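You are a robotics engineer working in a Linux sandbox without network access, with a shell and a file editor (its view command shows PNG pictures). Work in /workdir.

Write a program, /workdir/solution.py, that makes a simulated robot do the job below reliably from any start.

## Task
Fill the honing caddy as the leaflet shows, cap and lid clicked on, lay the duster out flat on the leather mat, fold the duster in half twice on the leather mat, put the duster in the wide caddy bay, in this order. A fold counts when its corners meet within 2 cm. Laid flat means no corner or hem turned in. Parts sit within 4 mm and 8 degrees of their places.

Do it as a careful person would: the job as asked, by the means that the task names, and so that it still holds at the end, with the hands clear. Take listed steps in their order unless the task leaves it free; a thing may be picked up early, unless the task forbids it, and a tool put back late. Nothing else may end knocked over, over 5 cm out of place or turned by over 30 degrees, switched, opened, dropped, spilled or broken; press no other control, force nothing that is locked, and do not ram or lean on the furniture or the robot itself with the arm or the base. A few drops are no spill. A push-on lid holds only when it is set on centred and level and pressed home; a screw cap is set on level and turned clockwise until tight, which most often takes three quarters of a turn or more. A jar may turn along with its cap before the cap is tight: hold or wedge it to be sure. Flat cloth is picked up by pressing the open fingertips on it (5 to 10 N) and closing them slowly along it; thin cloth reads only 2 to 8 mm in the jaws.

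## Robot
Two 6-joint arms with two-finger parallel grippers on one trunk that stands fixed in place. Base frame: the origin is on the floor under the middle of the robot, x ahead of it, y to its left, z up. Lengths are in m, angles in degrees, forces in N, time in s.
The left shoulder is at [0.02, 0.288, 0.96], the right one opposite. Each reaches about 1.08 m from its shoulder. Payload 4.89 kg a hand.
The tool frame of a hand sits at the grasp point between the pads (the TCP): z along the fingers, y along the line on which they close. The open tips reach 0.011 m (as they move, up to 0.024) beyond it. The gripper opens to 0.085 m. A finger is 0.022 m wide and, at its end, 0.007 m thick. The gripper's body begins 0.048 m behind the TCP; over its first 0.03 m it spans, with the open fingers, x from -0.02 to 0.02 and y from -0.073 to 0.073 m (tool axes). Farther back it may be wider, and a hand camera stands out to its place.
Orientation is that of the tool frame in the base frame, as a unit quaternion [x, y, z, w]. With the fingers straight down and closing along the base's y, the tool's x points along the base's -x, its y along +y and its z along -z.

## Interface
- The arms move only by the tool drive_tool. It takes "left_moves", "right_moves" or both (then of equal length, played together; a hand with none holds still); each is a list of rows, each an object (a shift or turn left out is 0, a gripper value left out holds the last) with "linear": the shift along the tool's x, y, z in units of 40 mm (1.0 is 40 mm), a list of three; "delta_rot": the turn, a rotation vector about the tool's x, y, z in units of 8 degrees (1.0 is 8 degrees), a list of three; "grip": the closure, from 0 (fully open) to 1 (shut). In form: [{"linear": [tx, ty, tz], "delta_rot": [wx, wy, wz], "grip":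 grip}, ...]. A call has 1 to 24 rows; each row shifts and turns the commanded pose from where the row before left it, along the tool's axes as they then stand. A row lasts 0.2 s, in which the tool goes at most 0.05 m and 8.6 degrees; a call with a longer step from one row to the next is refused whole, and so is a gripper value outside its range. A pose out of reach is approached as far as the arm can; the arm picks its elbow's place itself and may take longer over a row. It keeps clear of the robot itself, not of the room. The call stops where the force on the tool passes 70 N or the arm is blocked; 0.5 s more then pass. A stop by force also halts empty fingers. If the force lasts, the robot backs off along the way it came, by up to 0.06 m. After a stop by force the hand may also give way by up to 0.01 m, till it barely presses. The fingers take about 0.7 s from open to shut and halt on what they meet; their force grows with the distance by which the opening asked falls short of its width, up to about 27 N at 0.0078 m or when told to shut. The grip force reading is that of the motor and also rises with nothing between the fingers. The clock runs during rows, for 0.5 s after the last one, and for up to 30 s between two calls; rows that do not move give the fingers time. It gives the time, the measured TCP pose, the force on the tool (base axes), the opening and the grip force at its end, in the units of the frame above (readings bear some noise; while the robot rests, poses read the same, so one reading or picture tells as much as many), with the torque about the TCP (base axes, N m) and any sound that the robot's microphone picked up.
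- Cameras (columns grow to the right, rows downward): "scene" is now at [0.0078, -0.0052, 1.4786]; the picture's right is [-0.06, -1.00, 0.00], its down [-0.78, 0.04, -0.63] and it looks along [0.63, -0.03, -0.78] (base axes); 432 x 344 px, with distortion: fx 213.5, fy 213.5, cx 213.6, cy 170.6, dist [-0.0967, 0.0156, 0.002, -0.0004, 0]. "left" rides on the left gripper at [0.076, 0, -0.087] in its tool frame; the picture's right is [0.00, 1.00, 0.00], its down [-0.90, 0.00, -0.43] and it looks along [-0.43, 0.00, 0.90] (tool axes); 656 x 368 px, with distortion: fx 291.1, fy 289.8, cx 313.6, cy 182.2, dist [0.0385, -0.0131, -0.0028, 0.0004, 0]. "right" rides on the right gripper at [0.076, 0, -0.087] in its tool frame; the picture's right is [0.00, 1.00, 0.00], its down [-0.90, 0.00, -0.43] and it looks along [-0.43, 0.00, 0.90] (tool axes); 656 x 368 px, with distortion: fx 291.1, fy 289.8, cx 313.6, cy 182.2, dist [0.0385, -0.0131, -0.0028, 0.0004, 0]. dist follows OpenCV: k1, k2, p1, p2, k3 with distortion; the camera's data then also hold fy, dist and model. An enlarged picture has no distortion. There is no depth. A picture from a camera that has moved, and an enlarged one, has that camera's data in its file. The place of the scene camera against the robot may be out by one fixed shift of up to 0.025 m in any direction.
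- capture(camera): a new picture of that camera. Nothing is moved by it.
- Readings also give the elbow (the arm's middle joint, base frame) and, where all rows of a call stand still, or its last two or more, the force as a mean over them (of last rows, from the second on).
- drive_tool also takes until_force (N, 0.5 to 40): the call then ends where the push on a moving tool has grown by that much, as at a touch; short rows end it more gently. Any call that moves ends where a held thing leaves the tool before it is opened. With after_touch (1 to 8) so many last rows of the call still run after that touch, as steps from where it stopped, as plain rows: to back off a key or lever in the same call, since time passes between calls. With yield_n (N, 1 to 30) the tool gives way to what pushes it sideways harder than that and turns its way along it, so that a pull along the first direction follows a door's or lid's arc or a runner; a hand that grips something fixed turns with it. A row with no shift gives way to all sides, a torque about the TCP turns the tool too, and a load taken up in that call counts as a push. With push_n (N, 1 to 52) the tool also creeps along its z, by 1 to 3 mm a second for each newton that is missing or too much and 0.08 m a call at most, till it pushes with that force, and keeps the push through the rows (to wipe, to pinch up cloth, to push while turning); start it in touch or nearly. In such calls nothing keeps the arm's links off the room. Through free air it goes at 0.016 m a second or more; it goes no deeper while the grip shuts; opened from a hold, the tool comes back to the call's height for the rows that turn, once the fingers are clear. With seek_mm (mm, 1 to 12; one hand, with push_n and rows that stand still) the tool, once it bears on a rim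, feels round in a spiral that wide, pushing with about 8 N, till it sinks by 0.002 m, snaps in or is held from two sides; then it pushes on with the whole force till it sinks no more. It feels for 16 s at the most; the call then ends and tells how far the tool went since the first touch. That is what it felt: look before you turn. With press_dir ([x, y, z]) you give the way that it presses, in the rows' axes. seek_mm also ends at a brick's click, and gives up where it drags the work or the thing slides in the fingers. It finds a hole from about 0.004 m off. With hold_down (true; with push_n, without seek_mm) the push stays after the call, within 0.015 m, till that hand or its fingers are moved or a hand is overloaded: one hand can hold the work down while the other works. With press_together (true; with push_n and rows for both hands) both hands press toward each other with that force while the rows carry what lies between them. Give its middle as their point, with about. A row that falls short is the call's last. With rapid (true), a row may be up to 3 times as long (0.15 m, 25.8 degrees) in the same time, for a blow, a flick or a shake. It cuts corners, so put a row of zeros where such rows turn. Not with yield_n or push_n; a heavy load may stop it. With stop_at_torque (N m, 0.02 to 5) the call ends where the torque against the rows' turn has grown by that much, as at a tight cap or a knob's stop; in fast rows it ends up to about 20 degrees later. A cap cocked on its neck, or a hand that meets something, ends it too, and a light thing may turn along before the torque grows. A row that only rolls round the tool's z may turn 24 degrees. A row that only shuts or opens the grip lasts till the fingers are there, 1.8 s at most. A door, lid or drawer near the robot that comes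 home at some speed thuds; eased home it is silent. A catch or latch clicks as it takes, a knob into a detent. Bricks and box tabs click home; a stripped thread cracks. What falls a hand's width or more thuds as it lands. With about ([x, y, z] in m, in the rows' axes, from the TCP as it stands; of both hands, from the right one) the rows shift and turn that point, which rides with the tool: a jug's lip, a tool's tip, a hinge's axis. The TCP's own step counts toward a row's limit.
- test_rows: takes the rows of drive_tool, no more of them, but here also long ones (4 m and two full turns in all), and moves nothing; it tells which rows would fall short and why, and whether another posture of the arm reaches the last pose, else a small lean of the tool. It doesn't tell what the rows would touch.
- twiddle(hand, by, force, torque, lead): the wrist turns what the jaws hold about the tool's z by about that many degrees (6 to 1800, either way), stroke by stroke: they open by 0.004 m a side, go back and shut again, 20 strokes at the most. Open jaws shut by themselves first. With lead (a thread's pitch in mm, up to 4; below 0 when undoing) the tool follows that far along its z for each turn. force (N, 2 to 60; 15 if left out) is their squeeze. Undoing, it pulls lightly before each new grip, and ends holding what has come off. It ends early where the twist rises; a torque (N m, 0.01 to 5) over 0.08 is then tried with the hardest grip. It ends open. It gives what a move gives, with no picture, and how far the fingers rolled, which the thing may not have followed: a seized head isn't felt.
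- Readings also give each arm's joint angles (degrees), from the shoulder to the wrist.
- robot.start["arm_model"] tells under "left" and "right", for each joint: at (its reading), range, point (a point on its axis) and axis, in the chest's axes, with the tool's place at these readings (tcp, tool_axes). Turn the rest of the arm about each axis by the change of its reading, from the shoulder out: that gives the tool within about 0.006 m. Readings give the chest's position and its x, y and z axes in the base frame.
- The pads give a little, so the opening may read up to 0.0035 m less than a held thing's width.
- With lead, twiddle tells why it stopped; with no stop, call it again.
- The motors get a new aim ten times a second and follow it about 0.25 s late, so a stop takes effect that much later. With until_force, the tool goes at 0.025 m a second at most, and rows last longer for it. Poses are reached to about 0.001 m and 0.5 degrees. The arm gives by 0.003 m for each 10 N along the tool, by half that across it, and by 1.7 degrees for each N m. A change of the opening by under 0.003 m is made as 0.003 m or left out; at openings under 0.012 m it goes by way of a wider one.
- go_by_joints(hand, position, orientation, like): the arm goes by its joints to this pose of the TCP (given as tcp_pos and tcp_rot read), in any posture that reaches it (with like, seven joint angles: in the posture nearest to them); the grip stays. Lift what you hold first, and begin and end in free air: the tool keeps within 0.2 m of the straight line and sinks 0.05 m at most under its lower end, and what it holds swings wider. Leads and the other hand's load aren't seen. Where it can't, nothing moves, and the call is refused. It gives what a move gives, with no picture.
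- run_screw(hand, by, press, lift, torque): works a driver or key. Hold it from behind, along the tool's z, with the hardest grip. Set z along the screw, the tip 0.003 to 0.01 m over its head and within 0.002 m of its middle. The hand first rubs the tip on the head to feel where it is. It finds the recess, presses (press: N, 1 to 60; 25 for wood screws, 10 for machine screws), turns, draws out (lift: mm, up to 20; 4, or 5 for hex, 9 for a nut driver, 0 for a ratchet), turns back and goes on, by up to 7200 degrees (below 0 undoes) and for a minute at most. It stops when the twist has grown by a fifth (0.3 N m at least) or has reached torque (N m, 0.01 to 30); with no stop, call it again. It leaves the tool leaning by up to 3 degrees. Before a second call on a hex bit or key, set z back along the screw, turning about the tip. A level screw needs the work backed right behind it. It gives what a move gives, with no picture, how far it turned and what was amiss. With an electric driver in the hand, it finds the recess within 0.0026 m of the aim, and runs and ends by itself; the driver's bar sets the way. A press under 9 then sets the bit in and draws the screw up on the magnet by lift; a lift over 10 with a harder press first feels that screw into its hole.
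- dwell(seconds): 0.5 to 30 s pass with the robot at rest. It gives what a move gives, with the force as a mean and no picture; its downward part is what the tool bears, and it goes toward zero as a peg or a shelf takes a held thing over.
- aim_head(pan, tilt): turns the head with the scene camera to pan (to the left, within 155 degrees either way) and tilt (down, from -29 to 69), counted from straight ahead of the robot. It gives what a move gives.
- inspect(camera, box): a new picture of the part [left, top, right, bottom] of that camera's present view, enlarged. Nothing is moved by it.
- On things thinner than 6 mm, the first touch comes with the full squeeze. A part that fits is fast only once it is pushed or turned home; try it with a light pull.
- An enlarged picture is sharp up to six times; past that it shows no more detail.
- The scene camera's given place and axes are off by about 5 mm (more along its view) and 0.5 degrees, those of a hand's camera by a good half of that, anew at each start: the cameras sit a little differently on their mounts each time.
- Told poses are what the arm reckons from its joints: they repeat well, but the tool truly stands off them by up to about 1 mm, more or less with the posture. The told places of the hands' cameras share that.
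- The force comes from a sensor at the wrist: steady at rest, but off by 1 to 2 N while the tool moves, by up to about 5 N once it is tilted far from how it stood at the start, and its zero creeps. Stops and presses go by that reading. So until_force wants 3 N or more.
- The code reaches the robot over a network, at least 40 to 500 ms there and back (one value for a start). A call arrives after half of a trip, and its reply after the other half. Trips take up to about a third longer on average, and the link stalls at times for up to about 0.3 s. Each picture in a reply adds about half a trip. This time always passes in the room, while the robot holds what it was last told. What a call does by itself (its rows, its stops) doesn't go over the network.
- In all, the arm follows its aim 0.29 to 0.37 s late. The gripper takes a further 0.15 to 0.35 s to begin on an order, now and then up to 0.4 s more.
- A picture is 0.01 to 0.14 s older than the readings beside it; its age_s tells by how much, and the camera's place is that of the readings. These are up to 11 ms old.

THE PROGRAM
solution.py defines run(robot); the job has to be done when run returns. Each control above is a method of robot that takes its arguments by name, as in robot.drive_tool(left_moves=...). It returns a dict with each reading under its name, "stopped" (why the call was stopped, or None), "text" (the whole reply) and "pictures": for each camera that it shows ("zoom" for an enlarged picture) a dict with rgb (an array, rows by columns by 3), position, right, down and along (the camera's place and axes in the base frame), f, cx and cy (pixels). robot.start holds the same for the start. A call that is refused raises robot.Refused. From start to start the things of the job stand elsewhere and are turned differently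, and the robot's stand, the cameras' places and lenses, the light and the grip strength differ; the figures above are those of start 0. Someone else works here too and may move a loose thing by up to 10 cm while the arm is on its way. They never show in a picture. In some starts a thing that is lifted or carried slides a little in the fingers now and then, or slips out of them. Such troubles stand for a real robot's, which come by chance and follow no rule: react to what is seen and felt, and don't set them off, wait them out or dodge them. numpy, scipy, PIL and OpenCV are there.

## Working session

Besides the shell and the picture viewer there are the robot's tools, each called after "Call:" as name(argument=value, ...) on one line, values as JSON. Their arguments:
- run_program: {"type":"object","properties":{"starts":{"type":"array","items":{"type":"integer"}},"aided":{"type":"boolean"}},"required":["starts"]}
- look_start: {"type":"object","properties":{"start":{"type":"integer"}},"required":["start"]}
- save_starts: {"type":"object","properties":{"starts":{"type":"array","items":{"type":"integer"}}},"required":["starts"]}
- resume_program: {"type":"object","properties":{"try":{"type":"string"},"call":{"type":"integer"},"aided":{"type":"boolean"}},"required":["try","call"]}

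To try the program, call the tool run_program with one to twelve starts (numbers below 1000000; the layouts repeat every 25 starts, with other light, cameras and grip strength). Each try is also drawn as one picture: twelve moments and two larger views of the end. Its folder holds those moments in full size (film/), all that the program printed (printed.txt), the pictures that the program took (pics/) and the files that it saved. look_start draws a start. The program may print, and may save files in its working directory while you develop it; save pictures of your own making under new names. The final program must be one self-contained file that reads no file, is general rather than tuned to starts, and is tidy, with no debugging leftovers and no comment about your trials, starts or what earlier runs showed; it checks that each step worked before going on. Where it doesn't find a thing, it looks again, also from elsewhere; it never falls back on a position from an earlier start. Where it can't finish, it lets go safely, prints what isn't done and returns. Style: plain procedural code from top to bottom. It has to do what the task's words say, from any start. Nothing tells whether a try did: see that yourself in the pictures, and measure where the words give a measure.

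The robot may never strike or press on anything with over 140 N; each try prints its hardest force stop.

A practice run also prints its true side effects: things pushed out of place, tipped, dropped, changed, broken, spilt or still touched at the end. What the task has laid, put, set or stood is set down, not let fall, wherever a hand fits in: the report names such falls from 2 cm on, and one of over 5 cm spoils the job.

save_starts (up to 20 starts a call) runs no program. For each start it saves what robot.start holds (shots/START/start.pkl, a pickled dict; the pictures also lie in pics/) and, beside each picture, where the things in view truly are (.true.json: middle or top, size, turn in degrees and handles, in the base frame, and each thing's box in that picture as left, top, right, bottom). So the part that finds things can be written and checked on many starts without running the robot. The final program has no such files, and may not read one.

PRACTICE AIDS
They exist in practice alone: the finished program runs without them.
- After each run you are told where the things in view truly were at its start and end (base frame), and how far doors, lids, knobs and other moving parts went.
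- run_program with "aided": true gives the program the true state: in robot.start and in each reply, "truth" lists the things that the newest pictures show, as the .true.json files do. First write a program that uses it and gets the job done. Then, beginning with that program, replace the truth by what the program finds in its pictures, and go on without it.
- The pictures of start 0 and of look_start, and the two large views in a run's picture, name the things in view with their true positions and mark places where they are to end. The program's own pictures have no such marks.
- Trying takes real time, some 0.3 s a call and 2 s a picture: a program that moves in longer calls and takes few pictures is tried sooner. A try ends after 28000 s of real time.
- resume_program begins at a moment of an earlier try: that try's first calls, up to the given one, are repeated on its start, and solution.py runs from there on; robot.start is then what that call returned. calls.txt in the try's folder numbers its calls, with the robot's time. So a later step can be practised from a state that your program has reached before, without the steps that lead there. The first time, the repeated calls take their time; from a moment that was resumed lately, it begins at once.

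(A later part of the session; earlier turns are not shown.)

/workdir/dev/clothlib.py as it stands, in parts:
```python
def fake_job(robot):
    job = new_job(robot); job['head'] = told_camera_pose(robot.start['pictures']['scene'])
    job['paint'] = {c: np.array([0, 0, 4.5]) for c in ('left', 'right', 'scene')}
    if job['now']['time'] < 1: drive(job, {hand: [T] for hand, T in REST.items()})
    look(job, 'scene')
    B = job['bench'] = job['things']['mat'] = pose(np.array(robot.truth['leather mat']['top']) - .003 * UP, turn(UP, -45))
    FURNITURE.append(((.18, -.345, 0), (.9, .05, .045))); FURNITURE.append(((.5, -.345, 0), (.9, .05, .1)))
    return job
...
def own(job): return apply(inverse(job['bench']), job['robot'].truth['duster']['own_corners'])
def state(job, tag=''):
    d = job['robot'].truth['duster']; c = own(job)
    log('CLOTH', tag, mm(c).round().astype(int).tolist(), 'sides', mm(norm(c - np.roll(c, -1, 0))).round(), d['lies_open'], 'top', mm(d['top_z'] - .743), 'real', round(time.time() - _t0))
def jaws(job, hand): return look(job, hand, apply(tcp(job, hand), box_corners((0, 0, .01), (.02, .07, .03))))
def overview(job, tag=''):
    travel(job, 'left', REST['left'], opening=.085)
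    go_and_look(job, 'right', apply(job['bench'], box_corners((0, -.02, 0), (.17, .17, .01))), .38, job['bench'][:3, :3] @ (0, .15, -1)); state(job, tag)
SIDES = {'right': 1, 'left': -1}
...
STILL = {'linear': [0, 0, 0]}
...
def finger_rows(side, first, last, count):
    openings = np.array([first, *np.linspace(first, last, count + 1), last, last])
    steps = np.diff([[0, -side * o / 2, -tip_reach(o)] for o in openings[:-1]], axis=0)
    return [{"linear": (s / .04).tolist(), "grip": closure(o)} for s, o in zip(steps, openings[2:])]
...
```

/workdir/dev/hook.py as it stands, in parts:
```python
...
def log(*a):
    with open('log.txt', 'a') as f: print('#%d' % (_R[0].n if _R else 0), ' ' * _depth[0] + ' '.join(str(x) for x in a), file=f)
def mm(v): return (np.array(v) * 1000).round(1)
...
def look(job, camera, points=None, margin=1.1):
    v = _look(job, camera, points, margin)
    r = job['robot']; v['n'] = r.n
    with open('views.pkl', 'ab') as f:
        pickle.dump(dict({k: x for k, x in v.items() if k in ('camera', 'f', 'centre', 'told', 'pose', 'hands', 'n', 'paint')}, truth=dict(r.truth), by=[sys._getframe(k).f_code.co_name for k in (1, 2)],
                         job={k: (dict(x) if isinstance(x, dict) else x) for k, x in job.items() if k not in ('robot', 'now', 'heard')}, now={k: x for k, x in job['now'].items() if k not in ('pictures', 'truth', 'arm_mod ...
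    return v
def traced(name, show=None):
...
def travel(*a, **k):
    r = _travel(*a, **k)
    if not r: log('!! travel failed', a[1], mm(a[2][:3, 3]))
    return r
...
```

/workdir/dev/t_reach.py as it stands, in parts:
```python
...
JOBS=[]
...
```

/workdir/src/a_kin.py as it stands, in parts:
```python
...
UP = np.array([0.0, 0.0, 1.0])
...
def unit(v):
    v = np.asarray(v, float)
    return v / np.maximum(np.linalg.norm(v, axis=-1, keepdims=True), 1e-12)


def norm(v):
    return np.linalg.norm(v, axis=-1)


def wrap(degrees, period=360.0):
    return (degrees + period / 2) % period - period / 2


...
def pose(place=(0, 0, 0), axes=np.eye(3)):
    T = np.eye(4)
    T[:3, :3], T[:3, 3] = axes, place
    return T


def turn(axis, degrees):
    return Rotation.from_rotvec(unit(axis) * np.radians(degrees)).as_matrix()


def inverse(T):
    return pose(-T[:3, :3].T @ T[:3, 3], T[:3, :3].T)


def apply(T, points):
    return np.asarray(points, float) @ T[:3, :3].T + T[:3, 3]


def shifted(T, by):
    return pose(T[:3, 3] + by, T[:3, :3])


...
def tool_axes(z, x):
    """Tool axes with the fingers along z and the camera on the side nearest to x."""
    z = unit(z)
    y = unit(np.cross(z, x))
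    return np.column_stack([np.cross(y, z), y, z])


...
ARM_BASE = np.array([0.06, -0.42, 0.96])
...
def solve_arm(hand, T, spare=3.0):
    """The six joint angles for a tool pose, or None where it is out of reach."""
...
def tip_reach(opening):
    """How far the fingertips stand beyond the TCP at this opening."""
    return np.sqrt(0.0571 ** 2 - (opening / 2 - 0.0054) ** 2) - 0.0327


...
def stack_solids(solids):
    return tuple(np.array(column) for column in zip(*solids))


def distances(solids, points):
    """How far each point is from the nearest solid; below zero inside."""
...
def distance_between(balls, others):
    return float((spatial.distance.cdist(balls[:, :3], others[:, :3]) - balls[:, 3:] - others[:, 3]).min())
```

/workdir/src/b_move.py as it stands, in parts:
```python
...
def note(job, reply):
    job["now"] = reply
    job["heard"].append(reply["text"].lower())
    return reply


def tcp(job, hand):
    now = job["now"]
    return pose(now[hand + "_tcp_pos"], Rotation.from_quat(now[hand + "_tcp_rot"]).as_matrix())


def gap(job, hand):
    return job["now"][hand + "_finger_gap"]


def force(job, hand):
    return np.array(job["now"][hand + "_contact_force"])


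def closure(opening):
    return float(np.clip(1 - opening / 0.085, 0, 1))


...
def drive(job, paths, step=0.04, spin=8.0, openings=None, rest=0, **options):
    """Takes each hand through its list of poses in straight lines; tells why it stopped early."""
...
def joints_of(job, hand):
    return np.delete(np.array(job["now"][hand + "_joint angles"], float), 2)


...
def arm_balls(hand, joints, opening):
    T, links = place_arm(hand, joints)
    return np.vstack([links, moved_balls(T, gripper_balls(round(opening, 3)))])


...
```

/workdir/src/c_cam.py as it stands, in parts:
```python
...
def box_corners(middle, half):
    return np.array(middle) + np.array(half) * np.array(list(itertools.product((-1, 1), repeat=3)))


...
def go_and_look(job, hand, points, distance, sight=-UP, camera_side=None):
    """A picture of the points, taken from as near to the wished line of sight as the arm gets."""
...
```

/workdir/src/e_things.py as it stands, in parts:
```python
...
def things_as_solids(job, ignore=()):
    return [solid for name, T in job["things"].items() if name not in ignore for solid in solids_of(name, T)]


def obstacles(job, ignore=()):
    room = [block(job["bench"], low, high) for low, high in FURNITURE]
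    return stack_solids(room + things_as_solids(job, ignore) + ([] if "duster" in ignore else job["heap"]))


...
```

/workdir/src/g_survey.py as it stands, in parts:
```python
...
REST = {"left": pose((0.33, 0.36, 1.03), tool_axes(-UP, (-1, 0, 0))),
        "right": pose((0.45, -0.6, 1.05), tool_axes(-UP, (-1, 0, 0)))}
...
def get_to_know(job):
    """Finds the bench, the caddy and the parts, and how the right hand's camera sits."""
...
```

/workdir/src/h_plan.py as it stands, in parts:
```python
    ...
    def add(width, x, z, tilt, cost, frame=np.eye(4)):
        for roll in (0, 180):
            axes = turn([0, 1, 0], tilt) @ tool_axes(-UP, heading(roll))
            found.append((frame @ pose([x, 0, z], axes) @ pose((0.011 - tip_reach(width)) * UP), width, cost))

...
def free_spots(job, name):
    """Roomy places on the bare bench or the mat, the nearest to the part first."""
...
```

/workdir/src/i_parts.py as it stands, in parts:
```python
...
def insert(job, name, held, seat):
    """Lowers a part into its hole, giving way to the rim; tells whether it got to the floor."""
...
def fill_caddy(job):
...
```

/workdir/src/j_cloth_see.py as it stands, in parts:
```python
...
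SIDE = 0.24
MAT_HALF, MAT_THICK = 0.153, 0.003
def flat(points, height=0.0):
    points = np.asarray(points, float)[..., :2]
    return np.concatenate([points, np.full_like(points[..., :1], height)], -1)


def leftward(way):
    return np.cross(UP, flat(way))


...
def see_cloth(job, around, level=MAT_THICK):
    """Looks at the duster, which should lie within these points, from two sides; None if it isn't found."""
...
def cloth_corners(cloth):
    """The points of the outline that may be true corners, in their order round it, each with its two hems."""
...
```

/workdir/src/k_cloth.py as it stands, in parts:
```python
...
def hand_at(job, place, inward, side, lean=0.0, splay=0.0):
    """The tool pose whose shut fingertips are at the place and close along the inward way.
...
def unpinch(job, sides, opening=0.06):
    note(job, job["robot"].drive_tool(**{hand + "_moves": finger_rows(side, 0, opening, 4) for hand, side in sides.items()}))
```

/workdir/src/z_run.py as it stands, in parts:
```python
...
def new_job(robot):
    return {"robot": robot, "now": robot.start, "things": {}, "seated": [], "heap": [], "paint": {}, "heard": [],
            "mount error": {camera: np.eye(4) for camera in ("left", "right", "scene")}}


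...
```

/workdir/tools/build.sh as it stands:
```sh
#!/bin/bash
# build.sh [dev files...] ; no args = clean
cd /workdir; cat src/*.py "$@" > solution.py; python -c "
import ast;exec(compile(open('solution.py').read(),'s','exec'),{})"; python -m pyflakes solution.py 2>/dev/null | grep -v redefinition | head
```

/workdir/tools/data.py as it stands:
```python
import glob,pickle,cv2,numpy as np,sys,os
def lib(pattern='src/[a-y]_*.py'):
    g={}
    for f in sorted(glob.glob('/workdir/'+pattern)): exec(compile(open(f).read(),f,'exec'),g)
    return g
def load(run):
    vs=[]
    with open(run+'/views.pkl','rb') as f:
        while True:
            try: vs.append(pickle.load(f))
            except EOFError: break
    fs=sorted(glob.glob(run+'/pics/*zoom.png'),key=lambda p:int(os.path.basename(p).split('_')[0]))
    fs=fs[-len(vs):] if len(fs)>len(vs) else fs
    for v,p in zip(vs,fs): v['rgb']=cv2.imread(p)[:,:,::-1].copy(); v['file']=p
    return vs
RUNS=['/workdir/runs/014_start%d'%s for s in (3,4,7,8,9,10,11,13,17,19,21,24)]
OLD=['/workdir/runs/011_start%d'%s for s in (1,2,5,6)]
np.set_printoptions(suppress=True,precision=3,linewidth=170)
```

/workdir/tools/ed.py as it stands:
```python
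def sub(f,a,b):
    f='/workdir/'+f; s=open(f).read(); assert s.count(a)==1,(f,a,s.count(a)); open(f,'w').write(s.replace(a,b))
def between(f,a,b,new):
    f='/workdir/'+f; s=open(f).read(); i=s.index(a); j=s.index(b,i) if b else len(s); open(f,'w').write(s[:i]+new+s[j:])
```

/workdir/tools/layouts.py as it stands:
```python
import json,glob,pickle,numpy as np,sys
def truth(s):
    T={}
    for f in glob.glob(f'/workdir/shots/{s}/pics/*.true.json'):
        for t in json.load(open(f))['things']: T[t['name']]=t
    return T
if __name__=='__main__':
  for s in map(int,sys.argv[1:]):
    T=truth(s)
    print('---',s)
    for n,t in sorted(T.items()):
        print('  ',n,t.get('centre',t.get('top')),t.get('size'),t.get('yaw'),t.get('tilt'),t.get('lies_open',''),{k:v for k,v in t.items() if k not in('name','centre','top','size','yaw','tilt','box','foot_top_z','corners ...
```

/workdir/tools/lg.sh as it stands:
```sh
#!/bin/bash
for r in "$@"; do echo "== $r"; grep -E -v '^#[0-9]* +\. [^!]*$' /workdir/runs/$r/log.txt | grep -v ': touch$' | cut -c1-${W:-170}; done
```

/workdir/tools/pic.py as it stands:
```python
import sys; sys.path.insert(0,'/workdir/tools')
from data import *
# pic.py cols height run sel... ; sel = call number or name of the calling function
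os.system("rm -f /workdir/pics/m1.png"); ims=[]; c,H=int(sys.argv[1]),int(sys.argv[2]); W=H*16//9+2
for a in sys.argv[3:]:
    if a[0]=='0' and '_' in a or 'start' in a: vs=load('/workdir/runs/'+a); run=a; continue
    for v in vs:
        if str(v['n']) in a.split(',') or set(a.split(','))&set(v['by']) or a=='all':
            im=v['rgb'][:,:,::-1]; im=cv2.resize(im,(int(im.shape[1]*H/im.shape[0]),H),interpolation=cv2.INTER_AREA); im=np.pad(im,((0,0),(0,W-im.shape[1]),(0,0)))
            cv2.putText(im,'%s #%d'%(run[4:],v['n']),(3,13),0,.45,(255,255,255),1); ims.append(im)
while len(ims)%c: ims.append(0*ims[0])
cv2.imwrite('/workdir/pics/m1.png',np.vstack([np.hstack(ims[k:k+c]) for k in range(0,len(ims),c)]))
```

View /workdir/pics/m1.png

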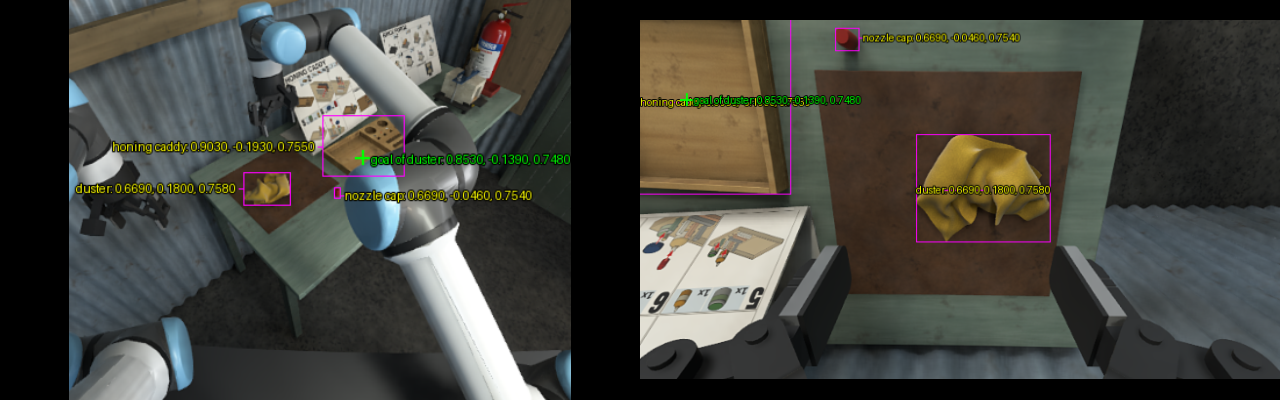

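```bash
cd /workdir && grep -h '^#50 ' runs/020_start3/log.txt | cut -c150-400; cat > dev/t_reach2.py <<'EOF'
import sys; sys.path.insert(0,'dev')
from t_reach import *
def f(j,v0,l,sr,sl,u=-.219,h=.003): return {'right':hand_at(j,(u,v0-.105,h),-U,1,l,sr),'left':hand_at(j,(u,v0+.105,h),-U,-1,l,sl)}
seen=set()
for s,j in enumerate(JOBS):
    k=tuple(j['bench'][:2,3].round(2))
    if k in seen: continue
    seen.add(k); out=[]
    for h,T in f(j,0,55,15,0).items():
        q=solve_arm(h,T); b=arm_balls(h,q,.03); d=distances(j['solids'],b[:,:3])-b[:,3]; d[b[:,3]<.008]=1; i=d.argmin()
        out+=[h,q.round(),i,round(d[i]*1000),(apply(inverse(j['bench']),b[i,:3])*1000).round()]
    print(s,np.array(k),sum(tuple(x['bench'][:2,3].round(2))==k for x in JOBS),*out)
for v in load('runs/020_start3'):
  if v['n'] in (45,47,49):
    job=dict(now=v['now']); print(v['n'],distance_between(*[arm_balls(h,joints_of(job,h),gap(job,h)) for h in('left','right')]))
B=JOBS[3]['bench']; print(distance_between(*[arm_balls(h,solve_arm(h,pose(np.array(p)/1000,hand_at(JOBS[3],(0,0,0),-U,s,45)[:3,:3])),.06) for h,p,s in (('left',[666.3,313.2,843.3],-1),('right',[564.2,217.3,849.3],1))]))
EOF
python dev/t_reach2.py
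```

```text
 far as the arm can: row 8 (row 8: the arm would meet the other arm; short by 0.008 m and 0.0 degrees)

0 [0.65 0.09] 11 right [ 66.  56.  85. 137. 146.  15.] 220 75 [-281. -128.   61.] left [ -31.   47.  143.  210.   37. -156.] 2 33 [-572.  117.  507.]
1 [0.69 0.06] 1 right [ 62.  55.  90. 146. 146.   8.] 220 75 [-281. -128.   61.] left [ -23.   49.  137.  214.   41. -145.] 2 38 [-579.  112.  498.]
2 [0.69 0.13] 4 right [ 64.  60.  76. 133. 146.  13.] 220 75 [-281. -128.   61.] left [ -32.   46.  137.  200.   37. -159.] 229 63 [-320.  186.   74.]
3 [0.72 0.16] 7 right [ 63.  65.  65. 129. 146.  11.] 220 75 [-281. -128.   61.] left [ -34.   45.  131.  191.   36. -161.] 229 63 [-320.  186.   74.]
6 [0.76 0.06] 1 right [ 57.  58.  84. 152. 146.  -1.] 220 75 [-281. -128.   61.] left [ -19.   50.  125.  207.   42. -140.] 229 63 [-320.  186.   74.]
13 [0.65 0.02] 1 right [ 63.  51.  99. 149. 146.  10.] 220 75 [-281. -128.   61.] left [ -20.   51.  141.  224.   42. -140.] 2 -14 [-557.  164.  486.]
45 0.014352713441881979
47 -0.01139037294390842
49 -0.007974835749215883
-0.015290942058441823
```

```bash
cd /workdir && grep -n -E ' 15[5-8]\.' runs/021_start3/calls.txt; cat >> dev/clothlib.py <<'EOF'
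def slide(job, starts, ends, push=4):
    for h, T in starts.items(): assert travel(job, h, shifted(T, .05 * UP), 0., ignore=['duster'], rest=0)
    drive(job, {h: [shifted(T, .012 * UP)] for h, T in starts.items()}, step=.02)
    drive(job, {h: [T] for h, T in starts.items()}, step=.005, until_force=3)
    drive(job, {h: [tcp(job, h)] * 3 + [pose(flat(T[:3, 3], tcp(job, h)[2, 3]), T[:3, :3])] for h, T in ends.items()}, step=.012, push_n=push)
    drive(job, {h: [shifted(tcp(job, h), .05 * UP)] for h in starts}, step=.02)
def shift(job, hands, bys, **k): return drive(job, {h: [shifted(tcp(job, h), job['bench'][:3, :3] @ by) for by in bys] for h in hands}, **k)
def pair2(job, stops, width, splays):
    return {h: [hand_at(job, np.array(p) + SIDES[h] * width / 2 * leftward(way), way, SIDES[h], lean, splays[h]) for p, way, lean in stops] for h in SIDES}
def tips(job, h): return apply(inverse(job['bench']) @ tcp(job, h), tip_reach(0) * UP)
def edge_lay(job, vs, lean=55):
    sp = {'right': 15, 'left': 0}
    holds = {h: hand_at(job, (-.22, vs[h], .003), -U, SIDES[h], lean, sp[h]) for h in SIDES}
    for h, T in holds.items(): assert travel(job, h, shifted(T, -.045 * job['bench'][:3, 0]), .05, ignore=['duster'], rest=0)
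    drive(job, {h: [T] for h, T in holds.items()}, step=.015); jaws(job, 'right')
    note(job, job['robot'].drive_tool(**{h + '_moves': finger_rows(0, .05, 0, 5) + [STILL] for h in SIDES}))
    jaws(job, 'right'); jaws(job, 'left'); log('EDGE', [gap(job, h) for h in SIDES])
    w = vs['left'] - vs['right'] - .005; mid = (vs['left'] + vs['right']) / 2; top = ((-.02, 0, .245), -U, 45)
    assert not drive(job, pair2(job, [((-.2, mid, .07), -U, lean), ((-.12, mid, .19), -U, 45), top], w, sp), step=.03, rest=1)
    drive(job, pair2(job, [top], .235, sp), step=.002, until_force=3)
    w = norm(tips(job, 'left') - tips(job, 'right')); log('width', mm(w), [gap(job, h) for h in SIDES]); w -= .004
    jaws(job, 'right'); state(job, 'hang')
    assert not drive(job, pair2(job, [top, ((.15, 0, .24), -U, 45), ((.145, 0, .225), -U, 45), ((-.02, 0, .06), -U, 45), ((-.1, 0, .012), -U, 45)], w, sp), step=.025)
    jaws(job, 'right'); state(job, 'down')
    unpinch(job, SIDES, .03); shift(job, SIDES, ((-.035, 0, .004), (-.04, 0, .06)), step=.015)
EOF
cat > dev/cloth2.py <<'EOF'
def experiment(robot):
    job = fake_job(robot); c = own(job); state(job)
    cs = {'right': c[0], 'left': c[3]}; al = unit(flat(c[0] - c[3])); inw = leftward(al)
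    ps = {h: flat(p, .003) + .06 * inw - SIDES[h] * .015 * al for h, p in cs.items()}; w = norm(ps['left'] - ps['right'])
    slide(job, {h: hand_at(job, p, -inw, SIDES[h]) for h, p in ps.items()}, {h: hand_at(job, (-.188, -SIDES[h] * w / 2, 0), -U, SIDES[h]) for h in ps})
    travel(job, 'left', REST['left'], opening=.085)
    go_and_look(job, 'right', apply(job['bench'], box_corners((-.12, -.02, 0), (.17, .17, .01))), .38, job['bench'][:3, :3] @ (0, .15, -1)); state(job, 'slid')
    c = own(job); edge_lay(job, {'right': c[0][1] + .013, 'left': c[3][1] - .013}); overview(job, 'laid')
EOF
tools/build.sh dev/hook.py dev/clothlib.py dev/cloth2.py
```

```text
77:77 156.9 s drive_tool
78:78 157.2 s inspect
79:79 158.9 s drive_tool
```

Call:
resume_program(try="021_start3", call=78, aided=true)

```text
start 3: the program ran to its end; ended at 179 s after 14 calls; force stops 0; side effects: none; picture: runs/022_start3/film.png
truly, at the start (base frame, m): honing caddy middle [0.903, -0.193, 0.755], turned -47.0 degrees; coarse bench stone middle [0.779, -0.276, 0.761], turned -46.0 degrees; coarse slip stone middle [0.856, -0.391, 0.746], turned 0.0 degrees; medium bench stone middle [0.69, -0.197, 0.761], turned -41.0 degrees; medium slip stone middle [0.752, -0.324, 0.746], turned -135.0 degrees; fine bench stone middle [0.873, -0.358, 0.761], turned -46.0 degrees; fine slip stone middle [0.663, -0.233, 0.746], turned 0.0 degrees; brass wire brush middle [0.96, -0.434, 0.746], turned -139.0 degrees; honing oil bottle middle [1.024, -0.451, 0.79], turned 156.0 degrees; polishing paste pot middle [1.1, -0.368, 0.764], turned -112.0 degrees; nozzle cap middle [0.669, -0.046, 0.754], turned -24.0 degrees; paste pot lid middle [0.584, -0.115, 0.746], turned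 -23.0 degrees; duster middle [0.492, 0.023, 0.754], its own corners [[0.6, -0.018, 0.749], [0.553, -0.046, 0.744], [0.377, 0.07, 0.741], [0.547, 0.117, 0.741]], 41% lying open; leather mat top [0.721, 0.163, 0.743], turned -45.0 degrees; wide caddy bay top [0.853, -0.139, 0.748], turned -47.0 degrees
truly, at the end (base frame, m): honing caddy middle [0.903, -0.193, 0.755], turned -47.0 degrees; medium bench stone middle [0.69, -0.197, 0.761], turned -41.0 degrees; fine slip stone middle [0.663, -0.233, 0.746], turned 0.0 degrees; honing oil bottle middle [1.024, -0.451, 0.79], turned 156.0 degrees; nozzle cap middle [0.669, -0.046, 0.754], turned -24.0 degrees; paste pot lid middle [0.584, -0.115, 0.746], turned -23.0 degrees; duster middle [0.641, 0.236, 0.746], its own corners [[0.49, 0.221, 0.746], [0.626, 0.087, 0.751], [0.807, 0.233, 0.753], [0.633, 0.389, 0.738]], 84% lying open; leather mat top [0.721, 0.163, 0.743], turned -45.0 degrees; wide caddy bay top [0.853, -0.139, 0.748], turned -47.0 degrees
t):
  File "solution.py", line 1550, in run
    try: (globals().get('experiment') or _run)(robot)
         ~~~~~~~~~~~~~~~~~~~~~~~~~~~~~~~~~~~~~^^^^^^^
  File "solution.py", line 1647, in experiment
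    c = own(job); edge_lay(job, {'right': c[0][1] + .013, 'left': c[3][1] - .013}); overview(job, 'laid')
                  ~~~~~~~~^^^^^^^^^^^^^^^^^^^^^^^^^^^^^^^^^^^^^^^^^^^^^^^^^^^^^^^^
  File "solution.py", line 1628, in edge_lay
    for h, T in holds.items(): assert travel(job, h, shifted(T, -.045 * job['bench'][:3, 0]), .05, ignore=['duster'], rest=0)
                                      ~~~~~~^^^^^^^^^^^^^^^^^^^^^^^^^^^^^^^^^^^^^^^^^^^^^^^^^^^^^^^^^^^^^^^^^^^^^^^^^^^^^^^^^
AssertionError

calls 10 real 242 cpu 1
```

```bash
cd /workdir && r=$(ls runs | tail -1); W=260 tools/lg.sh $r; python tools/pic.py 4 250 $r jaws,go_and_look
```

```text
== 022_start3
#1 CLOTH  [[-94, -136, 4], [26, -107, 4], [58, 95, 4], [-120, 100, 4]] sides [124. 204. 178. 238.] 0.7 top 36.0 real 207
#10 CLOTH slid [[-204, -122, 6], [-13, -121, 11], [11, 110, 13], [-222, 98, -2]] sides [191. 233. 234. 221.] 0.84 top 24.0 real 242
#10 !! travel failed right [438.4 282.2 756.4]
#10 Traceback (most recent call last):
  File "solution.py", line 1550, in run
    try: (globals().get('experiment') or _run)(robot)
         ~~~~~~~~~~~~~~~~~~~~~~~~~~~~~~~~~~~~~^^^^^^^
  File "solution.py", line 1647, in experiment
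    c = own(job); edge_lay(job, {'right': c[0][1] + .013, 'left': c[3][1] - .013}); overview(job, 'laid')
                  ~~~~~~~~^^^^^^^^^^^^^^^^^^^^^^^^^^^^^^^^^^^^^^^^^^^^^^^^^^^^^^^^
  File "solution.py", line 1628, in edge_lay
    for h, T in holds.items(): assert travel(job, h, shifted(T, -.045 * job['bench'][:3, 0]), .05, ignore=['duster'], rest=0)
                                      ~~~~~~^^^^^^^^^^^^^^^^^^^^^^^^^^^^^^^^^^^^^^^^^^^^^^^^^^^^^^^^^^^^^^^^^^^^^^^^^^^^^^^^^
AssertionError
```

View /workdir/pics/m1.png

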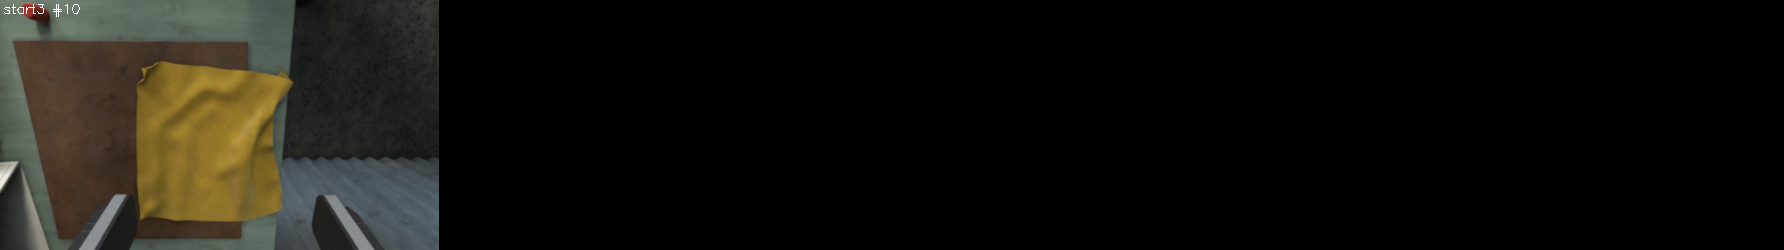

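```bash
cd /workdir
BOX=-260,80,-170,170 python tools/top.py 1 2 022_start3 10; grep -E '^#[5-7] ' runs/022_start3/log.txt | cut -c1-160; tail -2 runs/022_start3/calls.txt
```

```text
#5 . 167.7 {'until_force': 3} l3 [744.4 268.7 768.4] F[-0.1 -0.1  1.4] g0.0 r3 [613.5 107.1 768.3] F[0.8 0.4 0.9] g0.0 !! stopped in row 3 (right hand): touch
#6 . 171.8 {'push_n': 4} l16 [662.6 369.8 765.4] F[ 1.1 -0.4  0.5] g0.0 r16 [515.  223.3 766.2] F[ 0.7  0.9 -0.3] g0.0 
#7 . 173.4 {} l3 [662.2 369.3 815.3] F[ 0.4  0.  -0.3] g0.0 r3 [515.  223.3 816.6] F[1.1 0.1 0.1] g0.0 
91 178.5 s drive_tool
92 178.8 s inspect
```

View /workdir/pics/m1.png

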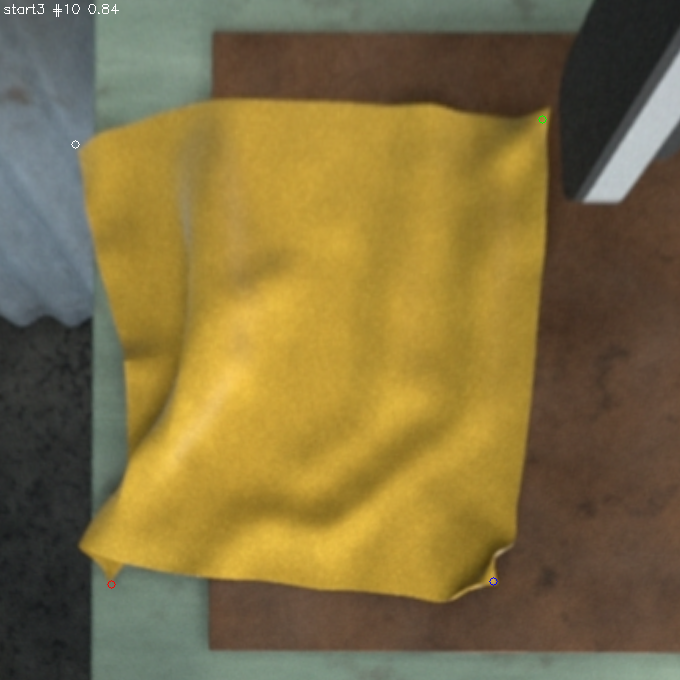

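```bash
cd /workdir && cat >> src/j_cloth_see.py <<'EOF'


def cloth_square(cloth):
    """The four corners of a duster that lies more or less foursquare, by their order along and across the bench."""
    angle = wrap(cv2.minAreaRect((1000 * cloth["rim"][:, :2]).astype(np.float32))[2], 90)
    return np.array([[cloth["rim"][np.argmax(cloth["rim"] @ turn(UP, angle) @ (u, v, 0))] for v in (-1, 1)] for u in (-1, 1)])


def hem_from(cloth, tip, way):
    """A point of the outline a quarter of a side from a corner, and the way that it runs there."""
    rim = cloth["rim"]
    stretch = rim[(np.argmin(norm(rim - tip)) + way * np.arange(15, 100)) % len(rim)]
    hem = unit(stretch[-30:].mean(0) - stretch[:30].mean(0))
    return stretch.mean(0) + (SIDE / 4 - (stretch.mean(0) - tip) @ hem) * hem, hem
EOF
cat > src/k_cloth.py <<'EOF'


# ---------------------------------------------------------------- handling the duster

ALONG, BACK = np.eye(3)[:2]
HANDS = {"right": 1, "left": -1}
PINCH_OPENING, PINCH_INSET = 0.066, 0.013
STILL = {"linear": [0, 0, 0]}


def on_top(point, height=0.0):
    """The point at this height above the mat or the bare bench, whichever is there."""
    return flat(point, height + MAT_THICK * (np.abs(point[:2]).max() < MAT_HALF))


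def hand_at(job, place, camera_side, pointing=0.0):
    """The tool pose with the shut fingertips at this place, and the fingers pointing down and so much aside."""
    return job["bench"] @ pose(place, tool_axes(pointing - UP, camera_side)) @ pose(-tip_reach(0) * UP)


def fingertips(job, hand):
    return apply(inverse(job["bench"]) @ tcp(job, hand), tip_reach(0) * UP)


def abreast(job, stops, spacing):
    """Paths of both hands side by side, through stops: their middle, the way from left to right, their lean."""
    splay = {"left": 0, "right": np.clip(5 * (0.2 - spacing), 0, 0.5)}
    return {hand: [hand_at(job, middle + side * spacing / 2 * across, side * across, lean * leftward(across) - splay[hand] * across)
                   for middle, across, lean in stops] for hand, side in HANDS.items()}


def rise(job, hands, by, **options):
    return drive(job, {hand: [shifted(tcp(job, hand), by * UP)] for hand in hands}, **options)


def wrench(job, hand):
    return np.array([force(job, hand), job["now"][hand + "_ft_torque"]]) @ tcp(job, hand)[:3, :3]


def touch_down(job, poses, opening):
    """Sets the fingertips on the cloth; gives what each wrist read just before, or None if it couldn't get there."""
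    poses = {hand: T @ pose((tip_reach(0) - tip_reach(opening)) * UP) for hand, T in poses.items()}
    if not all(travel(job, hand, shifted(T, 0.07 * UP), opening, ignore=["duster"], rest=0) for hand, T in poses.items()):
        return None
    drive(job, {hand: [shifted(T, 0.015 * UP)] for hand, T in poses.items()}, step=0.02, rest=2)
    free = {hand: wrench(job, hand) for hand in poses}
    drive(job, {hand: [T] for hand, T in poses.items()}, step=0.005, until_force=4)
    return free


def pinch(job, poses):
    """Presses both open fingertips evenly on the cloth and gathers it; gives the least thickness that a hand holds."""
    free = touch_down(job, poses, PINCH_OPENING)
    if free is None:
        return 0.0
    off_middle = dict.fromkeys(poses, 0.0)
    for _ in range(5):
        rows = {hand + "_moves": [{"delta_rot": [-3 * off, 0, 0]}, STILL, STILL, STILL] for hand, off in off_middle.items()}
        note(job, job["robot"].drive_tool(**rows, push_n=8))
        for hand in poses:
            push, torque = wrench(job, hand) - free[hand]
            off_middle[hand] = float(np.clip((torque[0] + tip_reach(PINCH_OPENING) * push[1]) / min(push[2], -4), -0.04, 0.04))
        if max(map(abs, off_middle.values())) < 0.012:
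            break
    rows = [{"grip": closure(opening)} for opening in np.linspace(PINCH_OPENING, 0, 11)[1:]] + [STILL] * 2
    note(job, job["robot"].drive_tool(**{hand + "_moves": rows for hand in poses}, push_n=8))
    rise(job, poses, 0.008, step=0.004, rest=1)
    return min(gap(job, hand) for hand in poses)


def unpinch(job, hands, opening=0.03):
    """Opens leaning fingers upward and upright ones to both sides, and draws them off the cloth."""
    poses = {hand: tcp(job, hand) for hand in hands}
    poses = {hand: T @ pose([0, opening / 2 * np.clip(3 * T[2, 1], -1, 1), 0]) for hand, T in poses.items()}
    drive(job, {hand: [T] for hand, T in poses.items()}, step=opening / 4, openings=dict.fromkeys(hands, opening), rest=2)
    away = {hand: -0.05 * flat(T[:3, 2]) for hand, T in poses.items()}
    drive(job, {hand: [shifted(T, away[hand] + 0.005 * UP), shifted(T, away[hand] + 0.06 * UP)] for hand, T in poses.items()}, step=0.015)


def pull(job, strokes):
    """Draws the cloth along under the shut fingertips; a stroke is where it starts and ends, and the camera's side."""
    ends = {hand: [hand_at(job, on_top(place), camera_side, 0.2 * (ALONG if hand == "left" else BACK)) for place in (start, end)]
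            for hand, (start, end, camera_side) in strokes.items()}
    if touch_down(job, {hand: shifted(first, 0.001 * UP) for hand, (first, _) in ends.items()}, 0.0) is None:
        return False
    drive(job, {hand: [tcp(job, hand)] * 4 + [shifted(tcp(job, hand), flat(last[:3, 3] - first[:3, 3]))]
                for hand, (first, last) in ends.items()}, step=0.01, push_n=5)
    rise(job, strokes, 0.06, step=0.02)
    return True


def lay(job, holds, toward):
    """Takes the duster up by both side hems, stretches it and trails it out on the mat along the bench, either way."""
    if pinch(job, {hand: hand_at(job, on_top(place), camera_side) for hand, (place, camera_side) in holds.items()}) < 0.0014:
        unpinch(job, holds)
        return False
    left, right = fingertips(job, "left"), fingertips(job, "right")
    top = (0.21 * UP - 0.02 * BACK, -BACK, 0.7)
    drive(job, abreast(job, [(flat((left + right) / 2, 0.16), unit(flat(right - left)), 0.3), top], norm(right - left) - 0.01), step=0.03, rest=1)
    drive(job, abreast(job, [top], SIDE - 0.015), step=0.002, until_force=3)
    spacing = norm(fingertips(job, "right") - fingertips(job, "left")) - 0.004
    far = 0.5 if toward > 0 else 1.0
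    stops = [(-0.17, 0.18, far), (-0.16, 0.15, far), (-0.05, 0.07, far / 2), (0.005, 0.05, 0), (-0.03, 0.008, 0)]
    drive(job, abreast(job, [top] + [(flat(toward * ahead * ALONG, height), -BACK, lean) for ahead, height, lean in stops], spacing), step=0.025)
    unpinch(job, holds)
    return True


def smooth(job, square, toward, reach=0.125):
    """Pulls the two corners at one end of the duster to their places on the mat."""
    strokes = {}
    for (hand, side), tip in zip(HANDS.items(), square[int(toward > 0)]):
        inset = 0.016 * unit(square.mean((0, 1)) - tip)
        strokes[hand] = (tip + inset, toward * reach * ALONG - side * (SIDE / 2 + 0.002) * BACK + inset, -side * BACK)
    return pull(job, strokes)


def fold_once(job, square):
    """Pinches up the middle line at both side hems and lays the two halves down on one another."""
    right, left = square.mean(0)
    middle, across, spacing = (left + right) / 2, unit(right - left), norm(right - left) - 2 * PINCH_INSET
    if pinch(job, {hand: path[0] for hand, path in abreast(job, [(middle, across, 0)], spacing).items()}) < 0.0014:
        unpinch(job, HANDS)
        return False
    stops = [(flat(middle, 0.08), across, 0.1), (flat(0.07 * ALONG, 0.105), -BACK, 0.3),
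             (flat(0.01 * ALONG, 0.045), -BACK, 0.8), (flat(-0.04 * ALONG, 0.012), -BACK, 1.1)]
    drive(job, abreast(job, stops, spacing - 0.002), step=0.015)
    unpinch(job, HANDS)
    return True
EOF
cat > dev/clothlib.py <<'EOF'

U, V = np.eye(3)[:2]
def own(job): return apply(inverse(job['bench']), job['robot'].truth['duster']['own_corners'])
def state(job, tag=''):
    if 'duster' not in job['robot'].truth: return
    d = job['robot'].truth['duster']; c = own(job)
    log('CLOTH', tag, str(mm(c).round().astype(int).tolist()).replace(' ', ''), 'sides', mm(norm(c - np.roll(c, -1, 0))).round().astype(int), d['lies_open'], 'top', mm(d['top_z'] - .743), 'real', round(time.time() - _t0))
def jaws(job, hand): return look(job, hand, apply(tcp(job, hand), box_corners((0, 0, .01), (.02, .07, .03))))
def resumed(robot):
    job = new_job(robot); job.update(pickle.loads(SNAP)); return job
def after(name, then):
    f = globals()[name]
    def g(*a, **k):
        r = f(*a, **k); then(r, *a); return r
    globals()[name] = g
def before(name, first):
    f = globals()[name]
    def g(*a, **k):
        first(*a); return f(*a, **k)
    globals()[name] = g
after('see_cloth', lambda r, job, *a: state(job, 'area %.2f' % (r['area'].sum() / 57600) if r else 'NOT SEEN'))
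after('pinch', lambda r, job, poses, *a: (log('PINCH', *['%s %.1f' % (h[0], 1000 * gap(job, h)) for h in poses]), jaws(job, 'right')))
before('unpinch', lambda job, *a: (jaws(job, 'right'), state(job, 'down')))
for _n in ('lay', 'smooth', 'fold_once', 'fold_again', 'toss'): traced(_n)
MAT_AREA = np.array([(-.14, -.14, 0), (.14, .14, 0)])
EOF
cat > dev/cloth2.py <<'EOF'
def experiment(robot):
    job = new_job(robot); get_to_know(job); print('caddy', fill_caddy(job))
    around = np.array([(-.21, -.37, 0), (.16, -.13, 0)])
    cloth = see_cloth(job, around, .001); c = own(job)
    tip = min((k['tip'] for k in cloth_corners(cloth)), key=lambda t: norm(flat(t - c[0])))
    out = unit(tip - cloth['rim'].mean(0)); end = tip + .09 * out; end[1] = min(end[1], -.175); end[0] = min(end[0], .14)
    pull(job, {'right': (tip - .014 * out, end, U)})
    cloth = see_cloth(job, around, .001); c = own(job); holds = {}
    for hand, k in (('right', 0), ('left', 3)):
        tip = min((k['tip'] for k in cloth_corners(cloth)), key=lambda t: norm(flat(t - c[k])))
        place, hem = min((hem_from(cloth, tip, way) for way in (1, -1)), key=lambda h: h[1] @ (c[3 - k] - c[k]))
        cam = HANDS[hand] * leftward(hem); holds[hand] = (place - PINCH_INSET * cam, cam)
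    if not lay(job, holds, 1): see_cloth(job, around); return
    cloth = see_cloth(job, MAT_AREA); smooth(job, cloth_square(cloth), 1, .135)
    cloth = see_cloth(job, MAT_AREA)
    if cloth['area'].sum() < .96 * 57600: smooth(job, cloth_square(cloth), -1); cloth = see_cloth(job, MAT_AREA)
    if cloth['area'].sum() > .93 * 57600: fold_once(job, cloth_square(cloth)); see_cloth(job, MAT_AREA)
EOF
python - <<'EOF'
import sys; sys.path.insert(0,'tools')
from ed import *
between('src/h_plan.py',"def free_spots","def seat_of",'''def free_spots(job, name):
    """Roomy places on the bare bench or the mat, the handiest first."""
    grid = apply(job["bench"], [(u, v, 0) for u in np.arange(-0.1, 0.7, 0.02) for v in np.arange(-0.3, 0.09, 0.02)])
    high = distances(obstacles(job, [name]), grid + 0.06 * UP)
    low = distances(stack_solids(things_as_solids(job, [name, "mat"]) + job["heap"]), grid + 0.005 * UP)
    inset = 0.153 - np.abs(apply(inverse(job["things"]["mat"]), grid)[:, :2]).max(1)
    reach = norm((grid - ARM_BASE)[:, :2])
    costs = norm(grid - job["things"][name][:3, 3]) + 1.5 * reach + 8 * np.maximum(0.085 - low, 0)
    fit_for_it = (high > 0.05) & (low > 0.055) & (np.abs(inset) > 0.05) & (reach < 0.92)
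    chosen = []
    for spot in (grid + 0.003 * UP * (inset > 0)[:, None])[fit_for_it][np.argsort(costs[fit_for_it])]:
        if all(norm(spot - other_spot) > 0.07 for other_spot in chosen):
            chosen.append(spot)
    return chosen[:4]


''')
EOF
tools/build.sh dev/hook.py dev/clothlib.py dev/cloth2.py
```

```text
(no output)
```

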